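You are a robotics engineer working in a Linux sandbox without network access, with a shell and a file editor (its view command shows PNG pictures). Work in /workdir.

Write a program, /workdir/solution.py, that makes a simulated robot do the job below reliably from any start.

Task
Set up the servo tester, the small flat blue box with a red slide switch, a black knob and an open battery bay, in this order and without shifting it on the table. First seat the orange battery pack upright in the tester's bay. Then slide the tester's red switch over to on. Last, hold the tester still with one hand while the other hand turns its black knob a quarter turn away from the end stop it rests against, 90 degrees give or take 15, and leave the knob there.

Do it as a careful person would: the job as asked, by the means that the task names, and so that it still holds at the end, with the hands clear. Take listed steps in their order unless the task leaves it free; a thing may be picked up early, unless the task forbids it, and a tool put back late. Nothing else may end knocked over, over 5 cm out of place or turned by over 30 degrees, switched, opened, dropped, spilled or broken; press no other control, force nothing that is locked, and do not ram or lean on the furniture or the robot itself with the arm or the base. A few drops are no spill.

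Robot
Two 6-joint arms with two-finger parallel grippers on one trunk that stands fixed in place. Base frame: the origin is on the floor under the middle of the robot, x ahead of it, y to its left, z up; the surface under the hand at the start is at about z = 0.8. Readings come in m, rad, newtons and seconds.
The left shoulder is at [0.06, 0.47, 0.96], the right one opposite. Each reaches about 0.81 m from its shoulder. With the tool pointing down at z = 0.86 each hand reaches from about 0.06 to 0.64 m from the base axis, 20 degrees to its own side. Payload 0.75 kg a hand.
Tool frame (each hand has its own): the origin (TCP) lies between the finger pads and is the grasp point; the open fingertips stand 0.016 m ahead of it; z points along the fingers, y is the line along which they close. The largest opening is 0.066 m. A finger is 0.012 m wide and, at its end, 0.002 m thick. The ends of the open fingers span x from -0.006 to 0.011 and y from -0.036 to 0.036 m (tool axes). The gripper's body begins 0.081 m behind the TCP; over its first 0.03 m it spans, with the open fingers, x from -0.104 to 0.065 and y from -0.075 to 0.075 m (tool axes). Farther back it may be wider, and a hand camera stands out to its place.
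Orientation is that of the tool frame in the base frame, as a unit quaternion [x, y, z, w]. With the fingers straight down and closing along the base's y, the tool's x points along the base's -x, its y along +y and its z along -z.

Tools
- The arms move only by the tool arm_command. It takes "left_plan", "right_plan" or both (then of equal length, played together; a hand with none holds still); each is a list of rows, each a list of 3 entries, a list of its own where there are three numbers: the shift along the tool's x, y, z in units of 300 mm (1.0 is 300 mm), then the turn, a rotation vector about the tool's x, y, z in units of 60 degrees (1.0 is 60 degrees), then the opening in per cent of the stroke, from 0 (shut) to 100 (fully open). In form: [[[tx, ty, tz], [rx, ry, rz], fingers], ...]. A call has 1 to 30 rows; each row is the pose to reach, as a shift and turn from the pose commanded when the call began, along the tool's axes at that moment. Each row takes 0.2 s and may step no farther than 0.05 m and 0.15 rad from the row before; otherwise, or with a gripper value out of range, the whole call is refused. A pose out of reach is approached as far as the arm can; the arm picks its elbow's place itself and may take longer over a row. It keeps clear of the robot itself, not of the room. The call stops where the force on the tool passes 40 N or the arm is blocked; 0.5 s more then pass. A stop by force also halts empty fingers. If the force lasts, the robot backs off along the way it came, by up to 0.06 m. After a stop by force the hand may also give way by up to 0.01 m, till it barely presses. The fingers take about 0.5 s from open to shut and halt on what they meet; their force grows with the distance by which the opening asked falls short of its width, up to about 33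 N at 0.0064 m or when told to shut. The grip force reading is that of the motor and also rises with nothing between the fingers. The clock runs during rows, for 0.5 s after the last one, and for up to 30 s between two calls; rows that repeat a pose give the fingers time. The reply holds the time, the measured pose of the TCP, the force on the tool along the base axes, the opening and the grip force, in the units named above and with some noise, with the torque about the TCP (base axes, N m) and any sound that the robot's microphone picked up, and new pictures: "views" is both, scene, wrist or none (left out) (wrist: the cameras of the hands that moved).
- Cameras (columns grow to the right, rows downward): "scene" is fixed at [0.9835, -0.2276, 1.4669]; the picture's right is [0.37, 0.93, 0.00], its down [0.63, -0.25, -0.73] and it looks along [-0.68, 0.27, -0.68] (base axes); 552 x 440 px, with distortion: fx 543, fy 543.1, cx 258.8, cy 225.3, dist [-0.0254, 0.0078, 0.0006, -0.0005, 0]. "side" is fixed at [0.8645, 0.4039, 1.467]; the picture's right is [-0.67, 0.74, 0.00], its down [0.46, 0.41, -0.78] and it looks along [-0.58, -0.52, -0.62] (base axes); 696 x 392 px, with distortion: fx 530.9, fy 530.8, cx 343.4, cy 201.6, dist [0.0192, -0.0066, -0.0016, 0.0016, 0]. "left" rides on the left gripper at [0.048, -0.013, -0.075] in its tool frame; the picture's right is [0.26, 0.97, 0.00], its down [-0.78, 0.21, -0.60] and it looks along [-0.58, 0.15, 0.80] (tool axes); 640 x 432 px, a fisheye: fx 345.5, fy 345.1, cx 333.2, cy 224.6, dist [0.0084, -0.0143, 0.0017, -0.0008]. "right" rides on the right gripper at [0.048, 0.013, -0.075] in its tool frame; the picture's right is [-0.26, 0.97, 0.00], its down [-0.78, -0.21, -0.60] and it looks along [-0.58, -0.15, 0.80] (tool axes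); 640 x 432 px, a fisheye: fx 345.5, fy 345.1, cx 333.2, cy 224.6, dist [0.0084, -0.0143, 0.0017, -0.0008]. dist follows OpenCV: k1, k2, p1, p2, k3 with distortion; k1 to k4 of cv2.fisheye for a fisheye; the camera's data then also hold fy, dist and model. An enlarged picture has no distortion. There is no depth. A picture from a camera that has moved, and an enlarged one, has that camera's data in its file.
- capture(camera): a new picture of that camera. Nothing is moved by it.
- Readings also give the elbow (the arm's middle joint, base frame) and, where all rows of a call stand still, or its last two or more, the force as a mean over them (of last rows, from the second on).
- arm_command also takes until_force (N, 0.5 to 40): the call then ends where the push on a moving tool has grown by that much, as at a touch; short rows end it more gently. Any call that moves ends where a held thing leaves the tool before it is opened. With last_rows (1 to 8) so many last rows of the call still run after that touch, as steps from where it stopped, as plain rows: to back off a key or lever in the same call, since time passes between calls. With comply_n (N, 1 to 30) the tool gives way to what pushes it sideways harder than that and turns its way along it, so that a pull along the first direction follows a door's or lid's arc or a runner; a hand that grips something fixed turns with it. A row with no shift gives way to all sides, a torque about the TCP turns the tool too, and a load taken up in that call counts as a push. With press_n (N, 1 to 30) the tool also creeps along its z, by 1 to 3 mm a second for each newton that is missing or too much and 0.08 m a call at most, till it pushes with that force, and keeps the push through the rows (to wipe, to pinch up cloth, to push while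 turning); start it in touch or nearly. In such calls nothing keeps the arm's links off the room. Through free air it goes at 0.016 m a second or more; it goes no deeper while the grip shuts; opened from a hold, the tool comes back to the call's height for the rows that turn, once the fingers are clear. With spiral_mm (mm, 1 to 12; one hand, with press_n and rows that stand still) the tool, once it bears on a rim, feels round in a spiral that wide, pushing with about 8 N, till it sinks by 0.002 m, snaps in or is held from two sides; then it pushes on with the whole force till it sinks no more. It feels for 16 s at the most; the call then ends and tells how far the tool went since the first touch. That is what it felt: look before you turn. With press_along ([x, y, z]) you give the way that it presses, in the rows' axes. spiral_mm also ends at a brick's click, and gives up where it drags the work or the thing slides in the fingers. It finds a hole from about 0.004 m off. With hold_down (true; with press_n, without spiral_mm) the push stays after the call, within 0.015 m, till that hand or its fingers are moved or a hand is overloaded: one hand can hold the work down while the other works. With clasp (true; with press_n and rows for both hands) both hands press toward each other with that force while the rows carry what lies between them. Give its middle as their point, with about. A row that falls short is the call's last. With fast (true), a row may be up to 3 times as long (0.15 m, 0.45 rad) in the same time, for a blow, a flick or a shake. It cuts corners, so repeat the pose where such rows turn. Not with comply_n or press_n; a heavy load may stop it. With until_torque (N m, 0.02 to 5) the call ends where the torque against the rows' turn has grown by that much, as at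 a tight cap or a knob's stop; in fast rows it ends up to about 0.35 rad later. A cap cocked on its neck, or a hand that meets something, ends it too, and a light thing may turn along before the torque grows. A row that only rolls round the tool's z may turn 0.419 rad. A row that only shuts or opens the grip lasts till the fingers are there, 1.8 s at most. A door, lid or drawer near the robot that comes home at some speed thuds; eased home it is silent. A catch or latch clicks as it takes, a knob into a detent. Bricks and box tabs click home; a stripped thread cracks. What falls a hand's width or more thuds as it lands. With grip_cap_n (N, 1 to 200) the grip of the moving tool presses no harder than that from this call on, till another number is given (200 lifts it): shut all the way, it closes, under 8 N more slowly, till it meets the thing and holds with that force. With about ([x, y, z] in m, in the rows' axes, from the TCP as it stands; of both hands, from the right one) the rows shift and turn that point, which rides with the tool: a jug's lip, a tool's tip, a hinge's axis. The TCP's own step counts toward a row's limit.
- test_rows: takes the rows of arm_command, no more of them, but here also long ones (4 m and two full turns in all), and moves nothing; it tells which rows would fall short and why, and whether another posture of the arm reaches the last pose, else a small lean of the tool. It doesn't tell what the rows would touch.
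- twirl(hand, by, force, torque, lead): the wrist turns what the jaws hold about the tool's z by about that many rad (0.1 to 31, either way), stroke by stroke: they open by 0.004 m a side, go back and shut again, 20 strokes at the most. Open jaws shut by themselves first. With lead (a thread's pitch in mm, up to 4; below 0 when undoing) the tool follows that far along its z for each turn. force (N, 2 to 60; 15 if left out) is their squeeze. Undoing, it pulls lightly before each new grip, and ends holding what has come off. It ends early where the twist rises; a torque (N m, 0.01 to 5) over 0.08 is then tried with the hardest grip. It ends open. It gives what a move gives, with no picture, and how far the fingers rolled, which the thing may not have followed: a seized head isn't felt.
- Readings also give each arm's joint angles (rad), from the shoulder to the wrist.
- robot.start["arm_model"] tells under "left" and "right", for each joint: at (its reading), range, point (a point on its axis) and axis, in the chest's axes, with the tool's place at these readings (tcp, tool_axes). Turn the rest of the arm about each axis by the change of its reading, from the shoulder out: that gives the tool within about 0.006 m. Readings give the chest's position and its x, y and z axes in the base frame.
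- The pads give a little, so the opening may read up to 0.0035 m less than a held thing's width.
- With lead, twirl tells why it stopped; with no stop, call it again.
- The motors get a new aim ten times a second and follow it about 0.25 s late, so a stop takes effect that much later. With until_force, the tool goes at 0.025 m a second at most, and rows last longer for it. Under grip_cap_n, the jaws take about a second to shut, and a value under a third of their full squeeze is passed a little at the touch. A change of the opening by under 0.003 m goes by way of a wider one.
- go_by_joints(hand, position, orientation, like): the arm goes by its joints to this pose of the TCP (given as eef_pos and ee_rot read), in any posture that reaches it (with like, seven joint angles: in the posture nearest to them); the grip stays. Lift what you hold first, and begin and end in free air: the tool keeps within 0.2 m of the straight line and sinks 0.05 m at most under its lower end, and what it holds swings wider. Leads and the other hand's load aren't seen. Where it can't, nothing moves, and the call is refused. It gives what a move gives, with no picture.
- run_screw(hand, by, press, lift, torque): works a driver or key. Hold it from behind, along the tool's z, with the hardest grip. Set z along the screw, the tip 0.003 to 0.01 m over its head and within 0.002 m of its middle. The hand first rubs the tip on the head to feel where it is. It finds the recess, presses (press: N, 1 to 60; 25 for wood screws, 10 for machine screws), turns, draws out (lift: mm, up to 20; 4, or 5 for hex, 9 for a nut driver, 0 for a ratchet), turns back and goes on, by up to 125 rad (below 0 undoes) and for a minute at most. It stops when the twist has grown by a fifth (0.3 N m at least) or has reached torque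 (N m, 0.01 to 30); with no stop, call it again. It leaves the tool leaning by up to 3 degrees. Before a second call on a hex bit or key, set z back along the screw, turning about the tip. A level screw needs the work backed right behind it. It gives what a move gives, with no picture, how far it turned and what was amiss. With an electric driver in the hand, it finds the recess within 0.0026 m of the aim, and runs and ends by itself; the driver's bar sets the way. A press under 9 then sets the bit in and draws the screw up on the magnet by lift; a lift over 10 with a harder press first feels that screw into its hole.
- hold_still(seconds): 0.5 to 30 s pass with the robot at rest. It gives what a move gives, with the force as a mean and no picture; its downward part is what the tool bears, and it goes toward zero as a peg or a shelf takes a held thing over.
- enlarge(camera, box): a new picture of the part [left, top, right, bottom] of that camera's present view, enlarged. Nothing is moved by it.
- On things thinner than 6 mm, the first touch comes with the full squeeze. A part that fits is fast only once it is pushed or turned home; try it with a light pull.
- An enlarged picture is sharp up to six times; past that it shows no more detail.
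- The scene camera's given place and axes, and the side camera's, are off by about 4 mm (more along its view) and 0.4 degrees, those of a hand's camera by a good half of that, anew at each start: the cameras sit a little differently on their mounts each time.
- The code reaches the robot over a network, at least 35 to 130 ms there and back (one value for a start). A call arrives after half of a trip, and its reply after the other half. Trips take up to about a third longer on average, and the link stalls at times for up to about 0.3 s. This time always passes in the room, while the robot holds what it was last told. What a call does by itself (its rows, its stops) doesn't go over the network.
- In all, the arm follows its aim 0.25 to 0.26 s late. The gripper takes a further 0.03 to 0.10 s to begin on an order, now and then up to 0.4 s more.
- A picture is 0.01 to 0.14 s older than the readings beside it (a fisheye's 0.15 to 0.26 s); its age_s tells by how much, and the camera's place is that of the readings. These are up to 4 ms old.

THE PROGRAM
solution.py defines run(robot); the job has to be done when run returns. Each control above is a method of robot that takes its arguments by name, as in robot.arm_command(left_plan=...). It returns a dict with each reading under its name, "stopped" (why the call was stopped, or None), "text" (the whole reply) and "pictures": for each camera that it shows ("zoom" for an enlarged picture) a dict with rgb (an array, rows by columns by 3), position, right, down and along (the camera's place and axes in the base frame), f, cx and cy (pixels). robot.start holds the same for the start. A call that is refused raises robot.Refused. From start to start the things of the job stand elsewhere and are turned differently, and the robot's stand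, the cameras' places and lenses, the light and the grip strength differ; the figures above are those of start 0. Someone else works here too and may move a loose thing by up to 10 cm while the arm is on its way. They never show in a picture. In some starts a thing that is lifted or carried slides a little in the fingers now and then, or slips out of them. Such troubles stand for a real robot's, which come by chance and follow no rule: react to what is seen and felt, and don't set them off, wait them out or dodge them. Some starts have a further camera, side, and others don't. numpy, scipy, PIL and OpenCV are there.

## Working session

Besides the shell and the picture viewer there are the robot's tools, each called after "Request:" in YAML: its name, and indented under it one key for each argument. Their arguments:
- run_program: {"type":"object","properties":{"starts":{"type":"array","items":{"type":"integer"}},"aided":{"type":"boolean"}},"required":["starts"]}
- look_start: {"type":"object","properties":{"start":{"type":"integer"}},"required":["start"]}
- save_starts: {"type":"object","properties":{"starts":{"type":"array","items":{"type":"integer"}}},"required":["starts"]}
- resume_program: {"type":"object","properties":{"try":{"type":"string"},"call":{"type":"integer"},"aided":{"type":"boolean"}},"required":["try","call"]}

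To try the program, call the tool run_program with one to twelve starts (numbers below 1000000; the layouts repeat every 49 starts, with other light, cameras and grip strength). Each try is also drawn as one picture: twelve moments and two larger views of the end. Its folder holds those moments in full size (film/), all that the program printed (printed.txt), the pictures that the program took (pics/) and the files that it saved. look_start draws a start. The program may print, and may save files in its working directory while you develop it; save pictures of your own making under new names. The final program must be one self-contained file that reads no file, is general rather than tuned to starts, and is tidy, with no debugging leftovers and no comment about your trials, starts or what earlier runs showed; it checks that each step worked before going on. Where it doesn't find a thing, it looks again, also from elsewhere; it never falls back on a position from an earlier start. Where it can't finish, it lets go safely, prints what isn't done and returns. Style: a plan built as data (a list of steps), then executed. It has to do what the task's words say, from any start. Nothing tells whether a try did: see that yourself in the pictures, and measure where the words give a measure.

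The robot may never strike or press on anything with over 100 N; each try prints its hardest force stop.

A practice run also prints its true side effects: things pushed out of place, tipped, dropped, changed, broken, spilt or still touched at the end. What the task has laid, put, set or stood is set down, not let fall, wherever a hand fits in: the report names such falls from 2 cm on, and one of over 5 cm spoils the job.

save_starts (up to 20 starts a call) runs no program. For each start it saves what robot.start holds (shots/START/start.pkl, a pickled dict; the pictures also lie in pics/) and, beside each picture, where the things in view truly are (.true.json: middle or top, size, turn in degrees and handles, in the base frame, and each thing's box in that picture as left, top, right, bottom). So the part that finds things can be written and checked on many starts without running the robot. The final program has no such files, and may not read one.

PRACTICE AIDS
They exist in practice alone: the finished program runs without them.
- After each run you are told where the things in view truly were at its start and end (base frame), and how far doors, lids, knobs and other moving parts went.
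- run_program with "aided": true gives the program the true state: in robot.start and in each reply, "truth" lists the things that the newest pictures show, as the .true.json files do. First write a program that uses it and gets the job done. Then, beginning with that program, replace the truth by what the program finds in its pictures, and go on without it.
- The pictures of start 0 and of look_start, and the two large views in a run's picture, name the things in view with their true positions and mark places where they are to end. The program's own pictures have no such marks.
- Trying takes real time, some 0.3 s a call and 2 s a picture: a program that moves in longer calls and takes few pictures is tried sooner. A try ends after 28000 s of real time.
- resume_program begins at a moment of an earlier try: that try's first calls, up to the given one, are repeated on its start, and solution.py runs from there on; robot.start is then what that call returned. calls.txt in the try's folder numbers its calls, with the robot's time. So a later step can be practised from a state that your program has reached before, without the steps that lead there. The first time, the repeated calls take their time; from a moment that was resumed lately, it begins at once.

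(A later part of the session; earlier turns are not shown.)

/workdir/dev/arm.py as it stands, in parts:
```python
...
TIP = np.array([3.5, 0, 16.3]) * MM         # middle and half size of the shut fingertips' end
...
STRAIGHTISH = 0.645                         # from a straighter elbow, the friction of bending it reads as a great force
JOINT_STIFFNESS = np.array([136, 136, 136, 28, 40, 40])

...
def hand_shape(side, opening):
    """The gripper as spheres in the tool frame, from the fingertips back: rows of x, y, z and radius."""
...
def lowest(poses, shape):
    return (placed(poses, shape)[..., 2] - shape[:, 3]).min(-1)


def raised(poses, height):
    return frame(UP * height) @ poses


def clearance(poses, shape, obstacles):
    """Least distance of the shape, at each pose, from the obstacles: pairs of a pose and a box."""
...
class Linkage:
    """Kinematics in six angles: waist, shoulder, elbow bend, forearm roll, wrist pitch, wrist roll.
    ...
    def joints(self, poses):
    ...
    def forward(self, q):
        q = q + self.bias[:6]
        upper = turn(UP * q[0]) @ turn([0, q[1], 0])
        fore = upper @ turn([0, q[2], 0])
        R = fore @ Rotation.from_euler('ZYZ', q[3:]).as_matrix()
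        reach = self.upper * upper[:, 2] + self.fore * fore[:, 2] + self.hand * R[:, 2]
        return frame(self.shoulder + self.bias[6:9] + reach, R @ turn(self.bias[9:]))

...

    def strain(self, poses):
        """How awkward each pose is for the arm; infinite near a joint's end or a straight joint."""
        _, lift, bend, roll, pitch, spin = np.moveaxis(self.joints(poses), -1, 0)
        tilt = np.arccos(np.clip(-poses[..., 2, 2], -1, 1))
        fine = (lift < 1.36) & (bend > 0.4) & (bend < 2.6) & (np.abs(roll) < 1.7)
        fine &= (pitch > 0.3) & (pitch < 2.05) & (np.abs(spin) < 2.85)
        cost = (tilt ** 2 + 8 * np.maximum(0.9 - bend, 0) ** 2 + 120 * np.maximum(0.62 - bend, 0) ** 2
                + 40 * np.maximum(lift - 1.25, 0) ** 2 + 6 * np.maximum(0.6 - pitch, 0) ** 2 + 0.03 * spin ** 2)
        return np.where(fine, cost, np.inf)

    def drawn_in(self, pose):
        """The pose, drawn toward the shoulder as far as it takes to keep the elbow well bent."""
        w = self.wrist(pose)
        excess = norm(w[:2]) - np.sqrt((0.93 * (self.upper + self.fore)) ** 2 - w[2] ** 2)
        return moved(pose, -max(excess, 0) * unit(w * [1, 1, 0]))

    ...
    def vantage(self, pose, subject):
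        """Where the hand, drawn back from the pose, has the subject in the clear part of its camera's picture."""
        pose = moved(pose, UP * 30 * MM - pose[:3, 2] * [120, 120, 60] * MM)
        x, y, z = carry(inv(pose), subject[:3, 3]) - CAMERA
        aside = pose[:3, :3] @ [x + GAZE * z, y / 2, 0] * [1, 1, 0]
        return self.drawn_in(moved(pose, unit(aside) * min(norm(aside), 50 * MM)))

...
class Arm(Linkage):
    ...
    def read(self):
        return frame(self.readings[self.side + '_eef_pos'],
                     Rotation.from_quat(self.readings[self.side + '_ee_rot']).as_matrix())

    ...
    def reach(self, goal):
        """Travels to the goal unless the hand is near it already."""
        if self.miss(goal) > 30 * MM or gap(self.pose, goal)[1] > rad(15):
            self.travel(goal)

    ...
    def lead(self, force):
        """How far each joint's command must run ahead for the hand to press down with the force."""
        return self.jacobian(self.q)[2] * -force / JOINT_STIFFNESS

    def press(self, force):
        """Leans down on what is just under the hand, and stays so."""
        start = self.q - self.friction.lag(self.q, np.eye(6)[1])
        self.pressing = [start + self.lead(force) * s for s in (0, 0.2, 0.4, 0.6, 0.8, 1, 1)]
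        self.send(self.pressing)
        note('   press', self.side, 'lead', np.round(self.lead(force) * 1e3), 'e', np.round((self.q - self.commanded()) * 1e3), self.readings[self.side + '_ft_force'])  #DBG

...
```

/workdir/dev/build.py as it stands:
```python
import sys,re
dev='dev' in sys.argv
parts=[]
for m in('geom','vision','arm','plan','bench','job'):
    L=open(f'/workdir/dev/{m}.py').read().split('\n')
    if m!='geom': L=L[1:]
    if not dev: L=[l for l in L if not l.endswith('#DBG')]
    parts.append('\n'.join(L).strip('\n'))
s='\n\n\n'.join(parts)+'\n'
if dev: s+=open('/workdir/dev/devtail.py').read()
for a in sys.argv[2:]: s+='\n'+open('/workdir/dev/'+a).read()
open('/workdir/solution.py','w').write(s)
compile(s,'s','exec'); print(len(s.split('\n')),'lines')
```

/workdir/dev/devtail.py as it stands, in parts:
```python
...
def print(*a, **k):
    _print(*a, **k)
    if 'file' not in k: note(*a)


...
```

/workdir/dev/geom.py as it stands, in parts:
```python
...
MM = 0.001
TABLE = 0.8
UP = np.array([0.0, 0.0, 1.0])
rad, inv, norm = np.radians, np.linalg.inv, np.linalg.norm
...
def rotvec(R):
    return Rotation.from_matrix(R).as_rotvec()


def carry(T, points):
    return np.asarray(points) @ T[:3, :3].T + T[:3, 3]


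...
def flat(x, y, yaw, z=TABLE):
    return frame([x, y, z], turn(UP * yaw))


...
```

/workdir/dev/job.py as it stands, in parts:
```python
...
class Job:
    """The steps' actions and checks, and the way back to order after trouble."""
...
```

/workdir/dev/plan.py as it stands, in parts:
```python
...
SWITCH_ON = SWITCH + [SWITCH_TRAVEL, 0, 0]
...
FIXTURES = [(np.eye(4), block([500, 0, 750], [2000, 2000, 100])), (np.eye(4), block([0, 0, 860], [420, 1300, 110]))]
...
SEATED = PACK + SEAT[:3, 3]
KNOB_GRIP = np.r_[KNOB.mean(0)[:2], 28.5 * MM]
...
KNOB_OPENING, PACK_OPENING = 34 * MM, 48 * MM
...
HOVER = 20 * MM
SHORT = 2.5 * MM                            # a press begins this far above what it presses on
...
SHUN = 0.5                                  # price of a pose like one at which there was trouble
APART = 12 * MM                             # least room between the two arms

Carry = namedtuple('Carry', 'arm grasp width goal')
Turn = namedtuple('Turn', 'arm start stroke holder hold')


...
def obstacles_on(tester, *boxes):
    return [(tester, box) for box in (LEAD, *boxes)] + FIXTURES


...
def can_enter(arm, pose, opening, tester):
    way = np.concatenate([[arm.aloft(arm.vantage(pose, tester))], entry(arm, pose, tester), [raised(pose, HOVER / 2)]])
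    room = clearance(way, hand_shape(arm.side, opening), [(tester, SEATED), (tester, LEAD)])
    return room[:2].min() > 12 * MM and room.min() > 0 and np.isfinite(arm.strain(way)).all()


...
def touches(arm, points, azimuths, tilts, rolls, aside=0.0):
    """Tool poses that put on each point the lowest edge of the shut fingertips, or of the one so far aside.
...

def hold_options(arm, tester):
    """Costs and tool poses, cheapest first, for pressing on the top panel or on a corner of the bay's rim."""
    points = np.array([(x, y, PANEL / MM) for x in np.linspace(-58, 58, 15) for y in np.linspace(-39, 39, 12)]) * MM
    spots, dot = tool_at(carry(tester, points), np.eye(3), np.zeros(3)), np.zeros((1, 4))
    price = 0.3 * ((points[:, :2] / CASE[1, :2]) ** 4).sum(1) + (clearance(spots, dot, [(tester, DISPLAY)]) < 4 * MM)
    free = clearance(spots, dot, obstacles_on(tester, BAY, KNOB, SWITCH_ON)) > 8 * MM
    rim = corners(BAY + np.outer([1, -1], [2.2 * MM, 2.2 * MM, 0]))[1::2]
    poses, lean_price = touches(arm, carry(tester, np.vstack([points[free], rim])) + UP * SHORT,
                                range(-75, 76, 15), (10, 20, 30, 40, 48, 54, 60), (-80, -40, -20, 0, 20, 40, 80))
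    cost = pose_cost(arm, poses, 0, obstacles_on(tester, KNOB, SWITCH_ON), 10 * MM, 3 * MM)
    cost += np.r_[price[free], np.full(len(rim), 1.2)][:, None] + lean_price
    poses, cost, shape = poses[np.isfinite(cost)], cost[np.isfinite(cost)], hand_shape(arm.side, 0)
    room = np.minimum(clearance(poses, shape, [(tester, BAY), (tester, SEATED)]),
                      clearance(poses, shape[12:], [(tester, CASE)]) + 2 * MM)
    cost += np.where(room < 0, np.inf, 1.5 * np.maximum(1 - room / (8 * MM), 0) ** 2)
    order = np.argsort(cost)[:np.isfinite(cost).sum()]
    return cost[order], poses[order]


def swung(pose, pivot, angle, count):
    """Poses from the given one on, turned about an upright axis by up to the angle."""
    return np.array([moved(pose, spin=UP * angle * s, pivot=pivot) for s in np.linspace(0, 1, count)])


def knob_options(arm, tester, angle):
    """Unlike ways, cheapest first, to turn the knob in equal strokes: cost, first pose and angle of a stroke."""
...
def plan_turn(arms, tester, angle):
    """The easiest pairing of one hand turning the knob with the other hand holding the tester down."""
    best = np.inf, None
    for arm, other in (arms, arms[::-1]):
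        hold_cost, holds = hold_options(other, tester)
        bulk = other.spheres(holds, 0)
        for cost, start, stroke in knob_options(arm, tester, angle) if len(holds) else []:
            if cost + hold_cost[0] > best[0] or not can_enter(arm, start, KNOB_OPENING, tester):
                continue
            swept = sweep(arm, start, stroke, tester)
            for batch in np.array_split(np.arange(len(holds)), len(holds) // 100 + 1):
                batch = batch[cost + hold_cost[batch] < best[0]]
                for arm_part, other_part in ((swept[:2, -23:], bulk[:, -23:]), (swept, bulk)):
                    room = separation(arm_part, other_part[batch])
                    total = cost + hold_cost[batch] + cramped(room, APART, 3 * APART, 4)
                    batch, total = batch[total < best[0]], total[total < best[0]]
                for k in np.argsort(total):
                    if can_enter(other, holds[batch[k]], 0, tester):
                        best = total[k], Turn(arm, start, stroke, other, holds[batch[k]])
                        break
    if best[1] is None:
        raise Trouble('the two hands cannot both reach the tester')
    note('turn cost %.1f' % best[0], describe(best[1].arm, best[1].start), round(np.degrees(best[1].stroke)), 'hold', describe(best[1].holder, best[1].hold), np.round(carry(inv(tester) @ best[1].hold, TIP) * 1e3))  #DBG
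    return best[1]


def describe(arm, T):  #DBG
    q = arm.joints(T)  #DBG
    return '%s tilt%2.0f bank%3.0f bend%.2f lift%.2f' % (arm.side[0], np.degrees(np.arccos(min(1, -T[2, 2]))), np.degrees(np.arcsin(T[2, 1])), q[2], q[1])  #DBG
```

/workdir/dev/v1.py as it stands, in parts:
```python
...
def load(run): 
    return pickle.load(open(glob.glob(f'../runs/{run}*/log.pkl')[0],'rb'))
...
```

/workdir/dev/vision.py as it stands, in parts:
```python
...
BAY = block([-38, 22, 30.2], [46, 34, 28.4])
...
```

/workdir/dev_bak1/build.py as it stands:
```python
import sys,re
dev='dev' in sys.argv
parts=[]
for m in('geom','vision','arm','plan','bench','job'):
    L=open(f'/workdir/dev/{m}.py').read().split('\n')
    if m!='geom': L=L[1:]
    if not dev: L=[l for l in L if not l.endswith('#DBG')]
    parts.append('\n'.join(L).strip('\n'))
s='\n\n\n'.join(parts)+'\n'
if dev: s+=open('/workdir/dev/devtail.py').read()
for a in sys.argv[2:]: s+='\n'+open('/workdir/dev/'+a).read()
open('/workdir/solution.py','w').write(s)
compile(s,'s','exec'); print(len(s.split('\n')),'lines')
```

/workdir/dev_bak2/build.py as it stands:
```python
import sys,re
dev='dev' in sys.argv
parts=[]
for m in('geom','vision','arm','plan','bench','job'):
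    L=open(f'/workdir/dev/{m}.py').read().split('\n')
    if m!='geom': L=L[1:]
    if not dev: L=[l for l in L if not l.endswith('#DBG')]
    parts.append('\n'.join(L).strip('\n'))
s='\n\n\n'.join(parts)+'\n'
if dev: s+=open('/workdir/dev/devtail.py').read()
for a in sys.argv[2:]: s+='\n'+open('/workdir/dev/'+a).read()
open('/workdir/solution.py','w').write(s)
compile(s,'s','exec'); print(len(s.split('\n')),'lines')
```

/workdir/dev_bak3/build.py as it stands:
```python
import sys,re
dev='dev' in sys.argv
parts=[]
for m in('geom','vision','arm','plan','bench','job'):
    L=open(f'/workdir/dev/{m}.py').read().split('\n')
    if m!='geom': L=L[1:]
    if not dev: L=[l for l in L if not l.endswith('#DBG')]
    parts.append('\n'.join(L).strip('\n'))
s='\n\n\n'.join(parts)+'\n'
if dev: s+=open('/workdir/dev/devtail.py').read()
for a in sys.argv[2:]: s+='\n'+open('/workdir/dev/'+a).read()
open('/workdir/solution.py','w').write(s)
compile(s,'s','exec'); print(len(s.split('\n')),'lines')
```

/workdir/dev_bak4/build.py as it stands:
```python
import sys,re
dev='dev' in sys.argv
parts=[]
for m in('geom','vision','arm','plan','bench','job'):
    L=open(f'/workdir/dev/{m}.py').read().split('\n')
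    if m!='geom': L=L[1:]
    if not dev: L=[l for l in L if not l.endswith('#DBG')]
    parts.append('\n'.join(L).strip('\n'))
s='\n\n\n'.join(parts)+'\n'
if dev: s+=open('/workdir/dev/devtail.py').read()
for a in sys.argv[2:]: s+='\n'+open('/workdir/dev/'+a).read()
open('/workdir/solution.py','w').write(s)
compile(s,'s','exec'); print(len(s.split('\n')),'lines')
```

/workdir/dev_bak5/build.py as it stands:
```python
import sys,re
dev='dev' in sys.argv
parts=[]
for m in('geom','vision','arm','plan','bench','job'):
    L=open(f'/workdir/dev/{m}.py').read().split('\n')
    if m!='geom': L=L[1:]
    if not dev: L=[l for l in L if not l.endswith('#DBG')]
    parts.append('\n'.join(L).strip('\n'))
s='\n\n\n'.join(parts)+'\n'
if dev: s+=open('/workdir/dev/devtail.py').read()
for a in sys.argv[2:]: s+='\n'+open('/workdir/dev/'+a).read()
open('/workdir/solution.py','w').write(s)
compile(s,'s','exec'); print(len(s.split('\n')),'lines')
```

```bash
cd /workdir/dev; cp -r ../dev ../dev_bak6; cat > t_48.py <<'E'
from dbg import *
from plan import *
import plan,time
st=pickle.load(open('../shots/48/start.pkl','rb'))
arms=[Linkage(st,s) for s in('left','right')]
print([a.shoulder for a in arms], arms[0].upper, arms[0].fore, arms[0].hand)
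T=flat(.603,-.165,rad(87))
for a in arms:
    c,h=hold_options(a,T); print(a.side,'holds',len(c))
    for k in range(min(6,len(c))): print('  %.1f'%c[k],describe(a,h[k]),np.round(carry(inv(T)@h[k],TIP)*1e3), can_enter(a,h[k],0,T))
    o=knob_options(a,T,rad(-90)); print(a.side,'knob',len(o))
    for c,s,stroke in o[:10]:
        arc=swung(s,carry(T,KNOB_GRIP),stroke,7)
        print('  %.1f'%c,describe(a,s),round(np.degrees(stroke)),can_enter(a,s,KNOB_OPENING,T),'room %.1f'%(1e3*clearance(arc,hand_shape(a.side,KNOB_OPENING),obstacles_on(T,BAY,SEATED,SWITCH_ON)).min()))
E
python3 t_48.py; for s in 40 41 42 43 44 45 46 47 48; do python3 - <<E
import json
for n in ['scene']:
    d=json.load(open('/workdir/shots/$s/pics/000_scene.true.json'))
    print($s,[ (t.get('name'),t.get('middle'),t.get('turn')) for t in (d if isinstance(d,list) else d.get('things',[])) if t.get('name') in('servo tester','battery pack')])
E
done; python3 -c "
import json
L=json.load(open('/workdir/layouts.json'))
import numpy as np
for k,l in L.items(): print(k,l['t'],'%.3f %.3f'%(np.hypot(l['t'][0]-.06,l['t'][1]-.47),np.hypot(l['t'][0]-.06,l['t'][1]+.47)))"
```

```text
[array([0.06, 0.47, 0.96]), array([ 0.06, -0.47,  0.96])] 0.3058393859528233 0.2999876164110779 0.19972047967096412
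left holds 0
left knob 0
right holds 5321
  0.5 r tilt30 bank-19 bend0.91 lift1.03 [53.  7. 23.] True
  0.5 r tilt20 bank-13 bend0.84 lift1.03 [45. 35. 22.] True
  0.5 r tilt30 bank-10 bend0.87 lift1.05 [60.  7. 23.] True
  0.5 r tilt20 bank-13 bend0.84 lift1.03 [46. 36. 22.] True
  0.5 r tilt30 bank-10 bend0.91 lift1.03 [52.  7. 23.] True
  0.5 r tilt30 bank-19 bend0.86 lift1.05 [52.  6. 23.] True
right knob 36
  3.9 r tilt32 bank-16 bend0.87 lift1.05 -30 True room 3.4
  4.0 r tilt29 bank-16 bend0.77 lift1.09 -22 True room 6.3
  5.1 r tilt29 bank-16 bend0.76 lift1.09 -15 True room 8.5
  5.7 r tilt32 bank-16 bend0.77 lift1.09 -15 True room 4.4
  6.4 r tilt29 bank -8 bend0.60 lift1.18 -15 False room 2.1
  6.5 r tilt35 bank-16 bend0.84 lift1.07 -22 True room 2.4
  6.6 r tilt39 bank-16 bend0.85 lift1.08 -15 True room 4.3
  6.9 r tilt22 bank 16 bend0.62 lift1.15 -15 True room 4.0
  7.1 r tilt29 bank-16 bend0.76 lift1.09 -10 True room 8.5
  7.3 r tilt25 bank -8 bend0.66 lift1.14 -30 False room 2.6
40 [('battery pack', None, None), ('servo tester', None, None)]
41 [('battery pack', None, None), ('servo tester', None, None)]
42 [('battery pack', None, None), ('servo tester', None, None)]
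43 [('battery pack', None, None), ('servo tester', None, None)]
44 [('battery pack', None, None), ('servo tester', None, None)]
45 [('battery pack', None, None), ('servo tester', None, None)]
46 [('battery pack', None, None), ('servo tester', None, None)]
47 [('battery pack', None, None), ('servo tester', None, None)]
48 [('battery pack', None, None), ('servo tester', None, None)]
0 [0.59, -0.045, 14.0] 0.739 0.679
1 [0.49, 0.0, 119.0] 0.637 0.637
2 [0.506, -0.139, 95.0] 0.755 0.555
3 [0.459, -0.079, -127.0] 0.679 0.559
4 [0.452, -0.005, 99.0] 0.616 0.608
5 [0.467, 0.013, 8.0] 0.612 0.632
6 [0.407, 0.027, -87.0] 0.563 0.606
7 [0.472, -0.099, -102.0] 0.702 0.554
8 [0.377, -0.053, -68.0] 0.612 0.524
9 [0.483, -0.095, -75.0] 0.706 0.565
10 [0.554, -0.102, 7.0] 0.756 0.616
11 [0.566, -0.141, 160.0] 0.793 0.604
12 [0.404, 0.093, -167.0] 0.510 0.660
13 [0.563, -0.159, 148.0] 0.805 0.591
14 [0.549, 0.033, -65.0] 0.656 0.702
15 [0.526, -0.077, 138.0] 0.719 0.610
16 [0.435, -0.093, -77.0] 0.676 0.532
17 [0.535, -0.175, 0.0] 0.801 0.559
18 [0.535, 0.017, -22.0] 0.656 0.680
19 [0.477, 0.02, 121.0] 0.614 0.643
20 [0.545, -0.154, -96.0] 0.790 0.579
21 [0.545, 0.004, -63.0] 0.673 0.678
22 [0.485, 0.078, -34.0] 0.578 0.693
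23 [0.606, 0.059, -121.0] 0.683 0.760
24 [0.543, -0.053, -133.0] 0.712 0.638
25 [0.409, -0.117, -72.0] 0.683 0.496
26 [0.497, 0.047, 1.0] 0.608 0.677
27 [0.456, -0.127, -139.0] 0.716 0.524
28 [0.563, -0.138, 65.0] 0.789 0.603
29 [0.519, -0.163, 178.0] 0.782 0.552
30 [0.418, -0.082, -86.0] 0.658 0.528
31 [0.527, 0.089, -29.0] 0.603 0.728
32 [0.559, -0.01, 98.0] 0.692 0.679
33 [0.407, -0.025, -77.0] 0.605 0.564
34 [0.439, 0.005, -3.0] 0.600 0.608
35 [0.465, -0.132, 82.0] 0.726 0.528
36 [0.503, -0.09, -11.0] 0.714 0.584
37 [0.569, -0.028, -9.0] 0.712 0.674
38 [0.406, -0.145, -143.0] 0.706 0.475
39 [0.445, -0.195, -174.0] 0.768 0.473
```

```bash
cd /workdir/dev; cat > t_48b.py <<'E'
from dbg import *
from plan import *
import plan,time
st=pickle.load(open('../shots/48/start.pkl','rb'))
arms=[Linkage(st,s) for s in('left','right')]
T=flat(.603,-.165,rad(87)); a=arms[0]
print(st['arm_model']['left']['range'])
pts=np.array([(58,39,18),(50,39,18),(58,32,18),(60,41,18)])*MM
az,ti,ro=range(-40,41,4),range(50,73,2),range(-60,61,10)
poses,pr=touches(a,carry(T,pts)+UP*SHORT,az,ti,ro)
combos=np.array(list(itertools.product(az,ti,ro)))
q=a.joints(poses); q2=a.joints(raised(poses,HOVER))
room=clearance(poses,hand_shape('left',0),FIXTURES)
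for i in range(len(pts)):
    ok=(q[i,:,2]>0.4)&(q2[i,:,2]>0.4)&(room[i]>3*MM)&(np.abs(q[i,:,3])<2.2)
    print(pts[i],ok.sum(), 'strain ok',(np.isfinite(a.strain(poses[i]))&np.isfinite(a.strain(raised(poses[i],HOVER)))&ok).sum())
    if i==0:
        for A in az:
            for Ti in ti:
                m=ok&(combos[:,0]==A)&(combos[:,1]==Ti)
                if m.any():
                    k=np.where(m)[0]; k=k[room[i,k].argmax()]
                    if min(q[i,k,4],q2[i,k,4])>0.2 and q[i,k,2]>0.48: print(combos[k],'q',np.round(q[i,k],2),'hover',np.round(q2[i,k,1:5],2),'room %.0f'%(room[i,k]*1e3))
E
python3 t_48b.py
```

```text
[[-3.05433, 3.05433], [-1.81514, 1.22173], [0.0, 0.0], [0.03491, 3.10669], [-3.05433, 3.05433], [-1.8326, 2.19911], [-3.05433, 3.05433]]
[0.06 0.04 0.02] 683 strain ok 0
[-20  68 -30] q [-0.73  1.42  0.48 -1.37  0.44  1.01] hover [ 1.38  0.5  -1.32  0.45] room 13
[-20  70 -30] q [-0.73  1.42  0.51 -1.5   0.44  1.14] hover [ 1.37  0.53 -1.45  0.44] room 9
[-20  72 -30] q [-0.73  1.42  0.53 -1.63  0.45  1.27] hover [ 1.37  0.55 -1.58  0.45] room 5
[-16  64 -30] q [-0.76  1.39  0.49 -1.11  0.37  0.73] hover [ 1.35  0.5  -1.05  0.39] room 21
[-16  66 -30] q [-0.75  1.39  0.53 -1.28  0.36  0.9 ] hover [ 1.34  0.54 -1.21  0.36] room 17
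[-16  68 -30] q [-0.75  1.38  0.56 -1.45  0.35  1.07] hover [ 1.34  0.57 -1.38  0.35] room 13
[-16  70 -30] q [-0.75  1.38  0.58 -1.62  0.35  1.24] hover [ 1.34  0.6  -1.55  0.35] room 9
[-16  72 -30] q [-0.75  1.39  0.6  -1.78  0.37  1.39] hover [ 1.34  0.62 -1.71  0.36] room 5
[-12  62 -30] q [-0.78  1.37  0.5  -0.9   0.31  0.49] hover [ 1.33  0.51 -0.84  0.33] room 21
[-12  64 -30] q [-0.78  1.36  0.55 -1.1   0.28  0.69] hover [ 1.32  0.56 -1.02  0.3 ] room 21
[-12  66 -30] q [-0.78  1.36  0.58 -1.32  0.27  0.91] hover [ 1.32  0.59 -1.23  0.27] room 17
[-12  68 -30] q [-0.77  1.36  0.61 -1.56  0.26  1.14] hover [ 1.32  0.62 -1.46  0.26] room 13
[-12  70 -30] q [-0.77  1.36  0.63 -1.77  0.27  1.36] hover [ 1.31  0.65 -1.68  0.27] room 9
[-12  72 -30] q [-0.77  1.36  0.65 -1.96  0.29  1.54] hover [ 1.32  0.67 -1.88  0.29] room 5
[ -8  60 -40] q [-0.8   1.37  0.5  -0.61  0.29 -0.01] hover [ 1.33  0.5  -0.55  0.31] room 21
[ -8  62 -30] q [-0.8   1.35  0.54 -0.78  0.24  0.33] hover [ 1.31  0.55 -0.7   0.26] room 21
[ -4  60 -40] q [-0.82  1.35  0.52 -0.37  0.23 -0.29] hover [ 1.32  0.53 -0.33  0.26] room 21
[  0  58 -40] q [-0.84  1.36  0.48 -0.02  0.28 -0.68] hover [ 1.33  0.49 -0.02  0.32] room 21
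[  0  60 -40] q [-0.84  1.35  0.54 -0.02  0.21 -0.67] hover [ 1.31  0.54 -0.02  0.24] room 21
[  4  58 -40] q [-0.86  1.36  0.48  0.25  0.3  -0.98] hover [1.33 0.48 0.23 0.33] room 21
[  4  60 -40] q [-0.86  1.35  0.53  0.34  0.23 -1.07] hover [1.31 0.54 0.3  0.26] room 21
[  8  60 -40] q [-0.89  1.36  0.51  0.6   0.28 -1.37] hover [1.32 0.52 0.54 0.3 ] room 21
[  8  62 -30] q [-0.89  1.35  0.55  0.78  0.23 -1.37] hover [1.31 0.56 0.69 0.25] room 21
[ 12  62 -30] q [-0.91  1.37  0.52  0.91  0.31 -1.54] hover [1.33 0.53 0.84 0.33] room 21
[ 12  64 -30] q [-0.91  1.36  0.56  1.11  0.28 -1.74] hover [1.32 0.57 1.02 0.29] room 21
[ 12  66 -30] q [-0.92  1.35  0.59  1.34  0.26 -1.97] hover [1.31 0.6  1.24 0.27] room 17
[ 12  68 -30] q [-0.92  1.35  0.62  1.58  0.26 -2.21] hover [1.31 0.63 1.48 0.26] room 13
[ 12  70 -30] q [-0.92  1.35  0.64  1.8   0.27 -2.43] hover [1.31 0.66 1.7  0.26] room 9
[ 12  72 -30] q [-0.92  1.36  0.66  1.99  0.29 -2.61] hover [1.31 0.68 1.91 0.28] room 5
[ 16  64 -30] q [-0.94  1.38  0.51  1.12  0.36 -1.79] hover [1.34 0.52 1.06 0.38] room 21
[ 16  66 -30] q [-0.94  1.38  0.54  1.3   0.35 -1.96] hover [1.34 0.55 1.23 0.36] room 17
[ 16  68 -30] q [-0.94  1.38  0.57  1.48  0.34 -2.14] hover [1.33 0.59 1.4  0.35] room 13
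[ 16  70 -30] q [-0.94  1.38  0.59  1.65  0.35 -2.31] hover [1.33 0.61 1.58 0.35] room 9
[ 16  72 -30] q [-0.94  1.38  0.61  1.8   0.36 -2.46] hover [1.33 0.63 1.74 0.36] room 5
[ 20  68 -30] q [-0.96  1.41  0.5   1.39  0.43 -2.08] hover [1.37 0.52 1.34 0.44] room 13
[ 20  70 -30] q [-0.96  1.41  0.53  1.52  0.43 -2.21] hover [1.36 0.55 1.47 0.44] room 9
[ 20  72 -30] q [-0.97  1.41  0.55  1.65  0.44 -2.34] hover [1.36 0.57 1.61 0.44] room 5
[0.05 0.04 0.02] 445 strain ok 0
[0.06 0.03 0.02] 477 strain ok 0
[0.06 0.04 0.02] 788 strain ok 48
```

```bash
cd /workdir/dev; cat devtail.py; cat noside.py; cat > lim.py <<'E'
def run(robot):
    job=Job(robot); a=job.arms[0]; P=a.plain
    q0=a.q; print('q0',np.round(q0,2))
    def rows(qs):
        out=[]
        for q in qs:
            D=inv(a.read)@P.forward(np.array(q))
            out.append([(D[:3,3]/0.3).tolist(),(rotvec(D[:3,:3])/rad(60)).tolist(),100])
        return out
    for lift in (1.30,1.33,1.35,1.37,1.39,1.41,1.43):
        g=np.array([-0.76,lift,0.56,-1.3,0.34,0.9])
        r=robot.test_rows(left_plan=rows([q0+(g-q0)*s for s in np.linspace(0.1,1,10)]))
        print(lift,r['text'][:400])
    for pitch in (0.3,0.2,0.1):
        g=np.array([-0.76,1.3,0.56,-1.3,pitch,0.9])
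        r=robot.test_rows(left_plan=rows([q0+(g-q0)*s for s in np.linspace(0.1,1,10)]))
        print('pitch',pitch,r['text'][:400])
E
python3 build.py dev lim.py
```

```text
# ---- development only
import pickle, traceback, time
KEPT, BLINDS = [], []
NOTES = open('notes.txt', 'w')


def note(*a):
    print(*a, file=NOTES, flush=True)


_print = print


def print(*a, **k):
    _print(*a, **k)
    if 'file' not in k: note(*a)


np.set_printoptions(linewidth=220, suppress=True)


def show(T):
    return '[%s | %s]' % (' '.join('%.1f' % v for v in T[:3, 3] * 1e3), ' '.join('%.1f' % v for v in np.degrees(rotvec(T[:3, :3]))))


def keep(tag, views, bodies):
    KEPT.append((tag, [(v.picture, v.pose.copy()) for v in views], [(b.parts[0][0], b.pose.copy()) for b in bodies]))
    BLINDS.append([v.blinds for v in views])


def truth(job):
    r = job.bench.robot.last_truth
    if r is None:
        return
    note('   TRUTH', '; '.join('%s %s' % (t['name'][-7:], t['now'] if 'now' in t else (t['centre'], t['yaw'], t['tilt'])) for t in r if 'now' in t and 'tester' in t['name'] or t['name'] in ('battery pack', 'servo tester')))


class Recorder:
    def __init__(self, robot):
        self.robot, self.start, self.Refused, self.log = robot, robot.start, robot.Refused, []
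        self.last_truth = robot.start.get('truth')

    def __getattr__(self, name):
        def call(**kw):
            r = getattr(self.robot, name)(**kw)
            self.log.append((name, kw, r))
            if r.get('truth') and r.get('pictures'): self.last_truth = r['truth']
            extra = [l for l in r['text'].split('\n') if not l.startswith(('left', 'right', 'chest', 'clock')) and 'times;' not in l and 'stops so far' not in l]
            if extra and name != 'capture':
                note('   TEXT', extra)
            return r
        return call


plain_run = run


def run(robot):
    rec = Recorder(robot)
    try:
        plain_run(rec)
    except Exception:
        print(traceback.format_exc())
    finally:
        print('calls', len(rec.log), 'pictures', sum(len(r.get('pictures', {})) for _, _, r in rec.log), 'clock', max([r.get('clock', 0) for _, _, r in rec.log] + [0]))
        pickle.dump(dict(start=robot.start, log=rec.log, kept=KEPT, blinds=BLINDS), open('log.pkl', 'wb'))
_run0 = plain_run
def plain_run(robot):
    print('has side:', 'side' in robot.start['pictures'])
    robot.start = dict(robot.start, pictures={k: v for k, v in robot.start['pictures'].items() if k != 'side'})
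    _run0(robot)
1833 lines
```

Request:
run_program:
  starts: [48]
  aided: true

```text
start 48: the program ran to its end; ended at 1 s after 10 calls; force stops 0; side effects: none; picture: runs/043_start48/film.png
truly, at the start (base frame, m): battery pack middle [0.376, 0.012, 0.836], turned 47.0 degrees; servo tester bay top [0.579, -0.202, 0.822], turned 87.0 degrees; servo tester switch middle [0.624, -0.212, 0.825], slid to 0.0 (shut 0.0, open 0.012); servo tester middle [0.603, -0.165, 0.822], turned 87.0 degrees; servo tester knob middle [0.623, -0.132, 0.826], turned to -70.0 degrees (shut -70.0, open 70.0)
truly, at the end (base frame, m): battery pack middle [0.376, 0.012, 0.836], turned 47.0 degrees; servo tester bay top [0.579, -0.202, 0.822], turned 87.0 degrees; servo tester switch middle [0.624, -0.212, 0.825], slid to 0.0 (shut 0.0, open 0.012); servo tester middle [0.603, -0.165, 0.822], turned 87.0 degrees; servo tester knob middle [0.623, -0.132, 0.826], turned to -70.0 degrees (shut -70.0, open 70.0)
truly, parts that move: servo tester switch slides from 0 (shut) to 12 (open) mm: 0 at the start, 0 to 0 on the way, 0 at the end; servo tester knob turns from -70 (shut) to 70 (open) degrees: -70 at the start, -70 to -70 on the way, -70 at the end
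q0 [-1.09  0.71  0.66 -0.    1.79 -1.09]
1.3 every row is in reach
1.33 every row is in reach
1.35 every row is in reach
1.37 every row is in reach
1.39 every row is in reach
1.41 every row is in reach
1.43 every row is in reach
pitch 0.3 every row is in reach
pitch 0.2 every row is in reach
pitch 0.1 every row is in reach
```

```bash
cd /workdir/dev; python3 - <<'E'
import re
s=open('arm.py').read()
old=s[s.index("    def strain(self, poses):"):s.index("    def drawn_in")]
new='''    def strain(self, poses):
        """How awkward each pose is for the arm. Near a joint's end or a straight joint it is a last resort at best."""
        _, lift, bend, roll, pitch, spin = np.moveaxis(self.joints(poses), -1, 0)
        tilt = np.arccos(np.clip(-poses[..., 2, 2], -1, 1))
        possible = (lift < SHOULDER_END - 0.015) & (bend > 0.4) & (bend < 2.6) & (np.abs(roll) < 2.5)
        possible &= (pitch > 0.22) & (pitch < 2.05) & (np.abs(spin) < 2.85)
        excess = np.maximum(np.array([4 * (lift - 1.36), 0.1 * (np.abs(roll) - 1.7), 0.3 - pitch]), 0).sum(0)
        cost = (tilt ** 2 + 8 * np.maximum(0.9 - bend, 0) ** 2 + 120 * np.maximum(0.62 - bend, 0) ** 2
                + 40 * np.maximum(lift - 1.25, 0) ** 2 + 6 * np.maximum(0.6 - pitch, 0) ** 2 + 0.03 * spin ** 2)
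        return np.where(possible, cost + LAST_RESORT * (excess > 0) + 20 * excess, np.inf)

'''
s=s.replace(old,new)
s=s.replace("JOINT_STIFFNESS =","SHOULDER_END = 1.41\nLAST_RESORT = 20                            # price of a pose that will do only if no other does\nJOINT_STIFFNESS =")
s=s.replace("""        self.pressing = [start + self.lead(force) * s for s in (0, 0.2, 0.4, 0.6, 0.8, 1, 1)]
""","""        lead = self.lead(force)
        lead *= np.clip((SHOULDER_END - start[1]) / lead[1], 0, 1)
        self.pressing = [start + lead * s for s in (0, 0.2, 0.4, 0.6, 0.8, 1, 1)]
""")
s=s.replace("np.round(self.lead(force) * 1e3), 'e'","np.round(lead * 1e3), 'q', np.round(self.q, 2), 'e'")
open('arm.py','w').write(s)
s=open('plan.py').read()
s=s.replace("""    return room[:2].min() > 12 * MM and room.min() > 0 and np.isfinite(arm.strain(way)).all()
""","""    return room[:2].min() > 12 * MM and room.min() > 0 and arm.strain(way).max() < arm.strain(pose) + LAST_RESORT / 2
""")
s=s.replace("""    poses, lean_price = touches(arm, carry(tester, np.vstack([points[free], rim])) + UP * SHORT,
                                range(-75, 76, 15), (10, 20, 30, 40, 48, 54, 60), (-80, -40, -20, 0, 20, 40, 80))
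""","""    poses, lean_price = touches(arm, carry(tester, np.vstack([points[free], rim])) + UP * SHORT, *leans)
""")
s=s.replace("def hold_options(arm, tester):","def hold_options(arm, tester, leans):")
s=s.replace("""    best = np.inf, None
    for arm, other in (arms, arms[::-1]):
        hold_cost, holds = hold_options(other, tester)
""","""    best = np.inf, None
    for leans, (arm, other) in itertools.product(HOLD_LEANS, (arms, arms[::-1])):
        if leans is not HOLD_LEANS[0] and best[0] < LAST_RESORT:
            break
        hold_cost, holds = hold_options(other, tester, leans)
""")
s=s.replace("""APART = 12 * MM                             # least room between the two arms
""","""APART = 12 * MM                             # least room between the two arms
# Azimuths, tilts and rolls of the holding hand, in degrees: the usual ones, and those for the very end of its reach.
HOLD_LEANS = [(range(-75, 76, 15), (10, 20, 30, 40, 48, 54, 60), (-80, -40, -20, 0, 20, 40, 80)),
              (range(-24, 25, 3), range(54, 71, 2), (-40, -30, -20, 20, 30, 40))]
""")
open('plan.py','w').write(s)
E
cat > t_48c.py <<'E'
from dbg import *
from plan import *
import plan,time
from multiprocessing import Pool
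st=pickle.load(open('../shots/0/start.pkl','rb'))
arms=[Linkage(st,s) for s in('left','right')]
out=[]; plan.note=lambda *a:out.append(' '.join(map(str,a)))
def one(i):
    rng=np.random.default_rng(i); x,y=np.array([.603,-.165])+rng.normal(0,0.005,2)*(i>0); yaw=87+rng.uniform(-4,4)*(i>0)
    for a in arms: a.bias=np.r_[rng.normal(0,1,6)*[.008,.008,.02,.02,.02,.02],np.zeros(6)]*(i>0)
    T=flat(x,y,rad(yaw)); out.clear(); t=time.time()
    try:
        p=plan_turn(arms,T,rad(-90)); arc=swung(p.start,carry(T,KNOB_GRIP),p.stroke,7)
        h=p.holder
        r=out[0]+' room %.1f'%(1e3*clearance(arc,hand_shape(p.arm.side,KNOB_OPENING),obstacles_on(T,BAY,SEATED,SWITCH_ON)).min())+' q %s vant %s table %.0f'%(np.round(h.joints(p.hold)[3:5],2),np.round(h.joints(h.vantage(p.hold,T))[3:5],2),1e3*(lowest(p.hold,hand_shape(h.side,0)[12:])-TABLE))
    except Trouble as e: r='FAIL'
    return '(%.3f %.3f %.0f) %s %.0fs'%(x,y,yaw,r,time.time()-t)
if __name__=='__main__':
    with Pool(2) as P: print('\n'.join(P.map(one,range(int(sys.argv[1])))))
E
python3 t_48c.py 24
```

```text
(0.603 -0.165 87) turn cost 29.8 r tilt29 bank-16 bend0.77 lift1.09 -22 hold l tilt70 bank-28 bend0.63 lift1.36 [56. 38. 26.] room 6.3 q [-1.76  0.28] vant [-2.42  0.49] table 9 2s
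(0.605 -0.161 84) turn cost 30.5 r tilt32 bank-16 bend0.82 lift1.06 -22 hold l tilt68 bank-18 bend0.57 lift1.36 [56. 39. 26.] room 3.4 q [-1.48  0.32] vant [-2.14  0.48] table 8 2s
(0.604 -0.168 90) turn cost 30.2 r tilt29 bank-16 bend0.79 lift1.07 -22 hold l tilt70 bank-28 bend0.59 lift1.35 [56. 38. 26.] room 6.4 q [-1.73  0.26] vant [-2.41  0.47] table 9 2s
(0.613 -0.178 89) FAIL 1s
(0.600 -0.166 91) turn cost 29.7 r tilt29 bank-16 bend0.78 lift1.06 -22 hold l tilt70 bank-28 bend0.66 lift1.36 [56. 38. 26.] room 7.3 q [-1.81  0.27] vant [-2.41  0.49] table 9 2s
(0.599 -0.172 87) turn cost 29.3 r tilt29 bank-16 bend0.85 lift1.05 -22 hold l tilt70 bank-28 bend0.60 lift1.36 [56. 38. 26.] room 6.7 q [-1.71  0.29] vant [-2.4  0.5] table 9 2s
(0.608 -0.156 86) turn cost 14.9 r tilt29 bank-16 bend0.69 lift1.13 -10 hold l tilt62 bank 35 bend0.49 lift1.36 [55. 38. 25.] room 7.3 q [-1.02  0.33] vant [-1.7   0.37] table 15 2s
(0.603 -0.164 89) turn cost 29.8 r tilt29 bank-16 bend0.77 lift1.08 -22 hold l tilt68 bank-18 bend0.61 lift1.37 [56. 39. 26.] room 5.8 q [-1.51  0.3 ] vant [-2.16  0.46] table 8 2s
(0.594 -0.172 86) turn cost 31.4 r tilt29 bank-16 bend0.85 lift1.04 -22 hold l tilt70 bank-28 bend0.64 lift1.38 [56. 38. 26.] room 7.5 q [-1.75  0.26] vant [-2.4   0.48] table 9 2s
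(0.599 -0.164 88) turn cost 16.4 r tilt32 bank-16 bend0.51 lift1.24 -10 hold l tilt60 bank-34 bend0.50 lift1.36 [57. 36. 25.] room 4.0 q [0.85 0.38] vant [1.49 0.4 ] table 22 1s
(0.597 -0.169 90) turn cost 29.7 r tilt29 bank-16 bend0.85 lift1.06 -22 hold l tilt70 bank-28 bend0.61 lift1.37 [56. 38. 26.] room 8.5 q [-1.7   0.32] vant [-2.27  0.51] table 9 2s
(0.603 -0.158 88) turn cost 12.7 r tilt25 bank  8 bend0.67 lift1.12 -10 hold l tilt62 bank-26 bend0.56 lift1.35 [57. 37. 25.] room 3.4 q [1.02 0.35] vant [1.67 0.42] table 22 2s
(0.603 -0.160 85) turn cost 16.4 r tilt21 bank  8 bend0.53 lift1.19 -10 hold l tilt60 bank-34 bend0.52 lift1.36 [57. 36. 25.] room 5.3 q [0.86 0.41] vant [1.51 0.43] table 22 1s
(0.612 -0.180 89) FAIL 1s
(0.606 -0.170 89) turn cost 33.9 r tilt29 bank-16 bend0.79 lift1.06 -22 hold l tilt70 bank-28 bend0.54 lift1.39 [56. 38. 26.] room 5.8 q [-1.66  0.26] vant [-2.4   0.47] table 9 2s
(0.596 -0.170 88) turn cost 29.4 r tilt29 bank-16 bend0.85 lift1.04 -22 hold l tilt70 bank-28 bend0.59 lift1.37 [56. 38. 26.] room 6.8 q [-1.64  0.32] vant [-2.22  0.51] table 9 2s
(0.600 -0.162 84) turn cost 13.8 r tilt24 bank  0 bend0.62 lift1.17 -10 hold l tilt60 bank-34 bend0.50 lift1.35 [57. 36. 25.] room 4.1 q [0.84 0.38] vant [1.49 0.41] table 22 1s
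(0.609 -0.163 87) turn cost 32.6 r tilt32 bank-16 bend0.81 lift1.09 -22 hold l tilt70 bank-28 bend0.60 lift1.39 [56. 38. 26.] room 3.4 q [-1.7   0.29] vant [-2.39  0.51] table 9 2s
(0.601 -0.171 85) turn cost 30.6 r tilt29 bank-16 bend0.78 lift1.08 -22 hold l tilt70 bank-28 bend0.57 lift1.36 [56. 38. 26.] room 5.0 q [-1.69  0.27] vant [-2.4   0.48] table 9 2s
(0.601 -0.160 85) turn cost 11.8 r tilt29 bank -8 bend0.58 lift1.20 -15 hold l tilt60 bank-34 bend0.54 lift1.36 [57. 36. 25.] room 2.6 q [0.85 0.39] vant [1.49 0.41] table 22 1s
(0.601 -0.159 84) turn cost 13.3 r tilt29 bank -8 bend0.61 lift1.18 -10 hold l tilt60 bank-34 bend0.52 lift1.35 [57. 36. 25.] room 3.3 q [0.89 0.39] vant [1.53 0.42] table 22 1s
(0.605 -0.157 89) turn cost 12.0 r tilt25 bank 16 bend0.67 lift1.12 -15 hold l tilt62 bank 35 bend0.56 lift1.35 [55. 39. 25.] room 2.6 q [-1.02  0.37] vant [-1.68  0.43] table 15 2s
(0.596 -0.171 84) turn cost 30.0 r tilt29 bank-16 bend0.80 lift1.05 -22 hold l tilt70 bank-28 bend0.61 lift1.37 [56. 38. 26.] room 5.8 q [-1.65  0.32] vant [-2.26  0.51] table 9 2s
(0.606 -0.164 84) turn cost 31.2 r tilt32 bank-16 bend0.85 lift1.06 -22 hold l tilt70 bank-28 bend0.65 lift1.37 [56. 38. 26.] room 3.4 q [-1.74  0.27] vant [-2.43  0.48] table 9 2s
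```

```bash
cd /workdir/dev; python3 build.py dev
```

```text
1824 lines
```

Request:
run_program:
  starts: [48,97,146]
  aided: true

```text
start 48: the program ran to its end; ended at 300 s after 176 calls; force stops 0; side effects: none; picture: runs/044_start48/film.png
truly, at the start (base frame, m): battery pack middle [0.376, 0.012, 0.836], turned 47.0 degrees; servo tester bay top [0.579, -0.202, 0.822], turned 87.0 degrees; servo tester switch middle [0.624, -0.212, 0.825], slid to 0.0 (shut 0.0, open 0.012); servo tester middle [0.603, -0.165, 0.822], turned 87.0 degrees; servo tester knob middle [0.623, -0.132, 0.826], turned to -70.0 degrees (shut -70.0, open 70.0)
truly, at the end (base frame, m): battery pack middle [0.579, -0.203, 0.858], turned 88.0 degrees; servo tester bay top [0.58, -0.201, 0.822], turned 88.0 degrees; servo tester switch middle [0.626, -0.199, 0.825], slid to 0.012 (shut 0.0, open 0.012); servo tester middle [0.604, -0.164, 0.822], turned 88.0 degrees; servo tester knob middle [0.623, -0.131, 0.826], turned to 19.6 degrees (shut -70.0, open 70.0); extension lead plug middle [0.586, -0.163, 0.825], turned 88.0 degrees
truly, parts that move: servo tester switch slides from 0 (shut) to 12 (open) mm: 0 at the start, 0 to 12 on the way, 12 at the end; servo tester knob turns from -70 (shut) to 70 (open) degrees: -70 at the start, -70 to 19.7 on the way, 19.6 at the end; servo tester bay contact slides from 0 (shut) to 2 (open) mm: -0 at the start, -0 to 2.1 on the way, 2 at the end; second folding propeller half turns from 0 (shut) to 85 (open) degrees: -0 at the start, -0 to -0 on the way, -0 at the end; throttle knob turns from -60 (shut) to 60 (open) degrees: -60 at the start, -60 to -60 on the way, -60 at the end; thrust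 stand arming switch slides from 0 (shut) to 12 (open) mm: 0 at the start, 0 to 0 on the way, 0 at the end; port aileron turns from -18 (shut) to 18 (open) degrees: 0 at the start, 0 to 0 on the way, 0 at the end
While trying to seat the battery pack in the bay: the battery pack does not go down.
All steps are done.
calls 176 pictures 78 clock 299.5

start 97: the program ran to its end; ended at 277 s after 163 calls; force stops 0; side effects: none; picture: runs/044_start97/film.png
truly, at the start (base frame, m): battery pack middle [0.376, 0.012, 0.836], turned 47.0 degrees; servo tester bay top [0.579, -0.202, 0.822], turned 87.0 degrees; servo tester switch middle [0.624, -0.212, 0.825], slid to 0.0 (shut 0.0, open 0.012); servo tester middle [0.603, -0.165, 0.822], turned 87.0 degrees; servo tester knob middle [0.623, -0.132, 0.826], turned to -70.0 degrees (shut -70.0, open 70.0); banana plug middle [0.694, -0.171, 0.803], turned 107.0 degrees
truly, at the end (base frame, m): battery pack middle [0.581, -0.201, 0.858], turned 88.0 degrees; servo tester bay top [0.58, -0.201, 0.822], turned 88.0 degrees; servo tester switch middle [0.627, -0.199, 0.825], slid to 0.012 (shut 0.0, open 0.012); servo tester middle [0.604, -0.164, 0.822], turned 88.0 degrees; servo tester knob middle [0.623, -0.13, 0.826], turned to 20.4 degrees (shut -70.0, open 70.0); extension lead plug middle [0.586, -0.163, 0.825], turned 88.0 degrees
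truly, parts that move: servo tester switch slides from 0 (shut) to 12 (open) mm: 0 at the start, 0 to 12 on the way, 12 at the end; servo tester knob turns from -70 (shut) to 70 (open) degrees: -70 at the start, -70 to 20.4 on the way, 20.4 at the end; servo tester bay contact slides from 0 (shut) to 2 (open) mm: -0 at the start, -0 to 2.1 on the way, 2 at the end; second folding propeller half turns from 0 (shut) to 85 (open) degrees: -0 at the start, -0 to -0 on the way, -0 at the end; port aileron turns from -18 (shut) to 18 (open) degrees: 0 at the start, 0 to 0 on the way, 0 at the end; throttle knob turns from -60 (shut) to 60 (open) degrees: -60 at the start, -60 to -60 on the way, -60 at the end; thrust stand arming switch slides from 0 (shut) to 12 (open) mm: 0 at the start, 0 to 0 on the way, 0 at the end
All steps are done.
calls 163 pictures 62 clock 277.0

start 146: the program ran to its end; ended at 250 s after 146 calls; force stops 0; side effects: none; picture: runs/044_start146/film.png
truly, at the start (base frame, m): battery pack middle [0.376, 0.012, 0.836], turned 47.0 degrees; servo tester bay top [0.579, -0.202, 0.822], turned 87.0 degrees; servo tester switch middle [0.624, -0.212, 0.825], slid to 0.0 (shut 0.0, open 0.012); servo tester middle [0.603, -0.165, 0.822], turned 87.0 degrees; servo tester knob middle [0.623, -0.132, 0.826], turned to -70.0 degrees (shut -70.0, open 70.0); banana plug middle [0.694, -0.171, 0.803], turned 107.0 degrees; servo extension lead middle [0.673, -0.061, 0.805]
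truly, at the end (base frame, m): battery pack middle [0.579, -0.202, 0.858], turned 88.0 degrees; servo tester bay top [0.58, -0.201, 0.822], turned 88.0 degrees; servo tester switch middle [0.626, -0.199, 0.825], slid to 0.012 (shut 0.0, open 0.012); servo tester middle [0.603, -0.164, 0.822], turned 88.0 degrees; servo tester knob middle [0.623, -0.131, 0.826], turned to 19.2 degrees (shut -70.0, open 70.0); extension lead plug middle [0.585, -0.163, 0.825], turned 88.0 degrees
truly, parts that move: servo tester switch slides from 0 (shut) to 12 (open) mm: 0 at the start, 0 to 12 on the way, 12 at the end; servo tester knob turns from -70 (shut) to 70 (open) degrees: -70 at the start, -70 to 19.2 on the way, 19.2 at the end; servo tester bay contact slides from 0 (shut) to 2 (open) mm: -0 at the start, -0 to 2.1 on the way, 2 at the end; second folding propeller half turns from 0 (shut) to 85 (open) degrees: -0 at the start, -0 to -0 on the way, -0 at the end; port aileron turns from -18 (shut) to 18 (open) degrees: 0 at the start, 0 to 0 on the way, 0 at the end; throttle knob turns from -60 (shut) to 60 (open) degrees: -60 at the start, -60 to -60 on the way, -60 at the end; thrust stand arming switch slides from 0 (shut) to 12 (open) mm: 0 at the start, 0 to 0 on the way, 0 at the end
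All steps are done.
calls 146 pictures 61 clock 249.6
```

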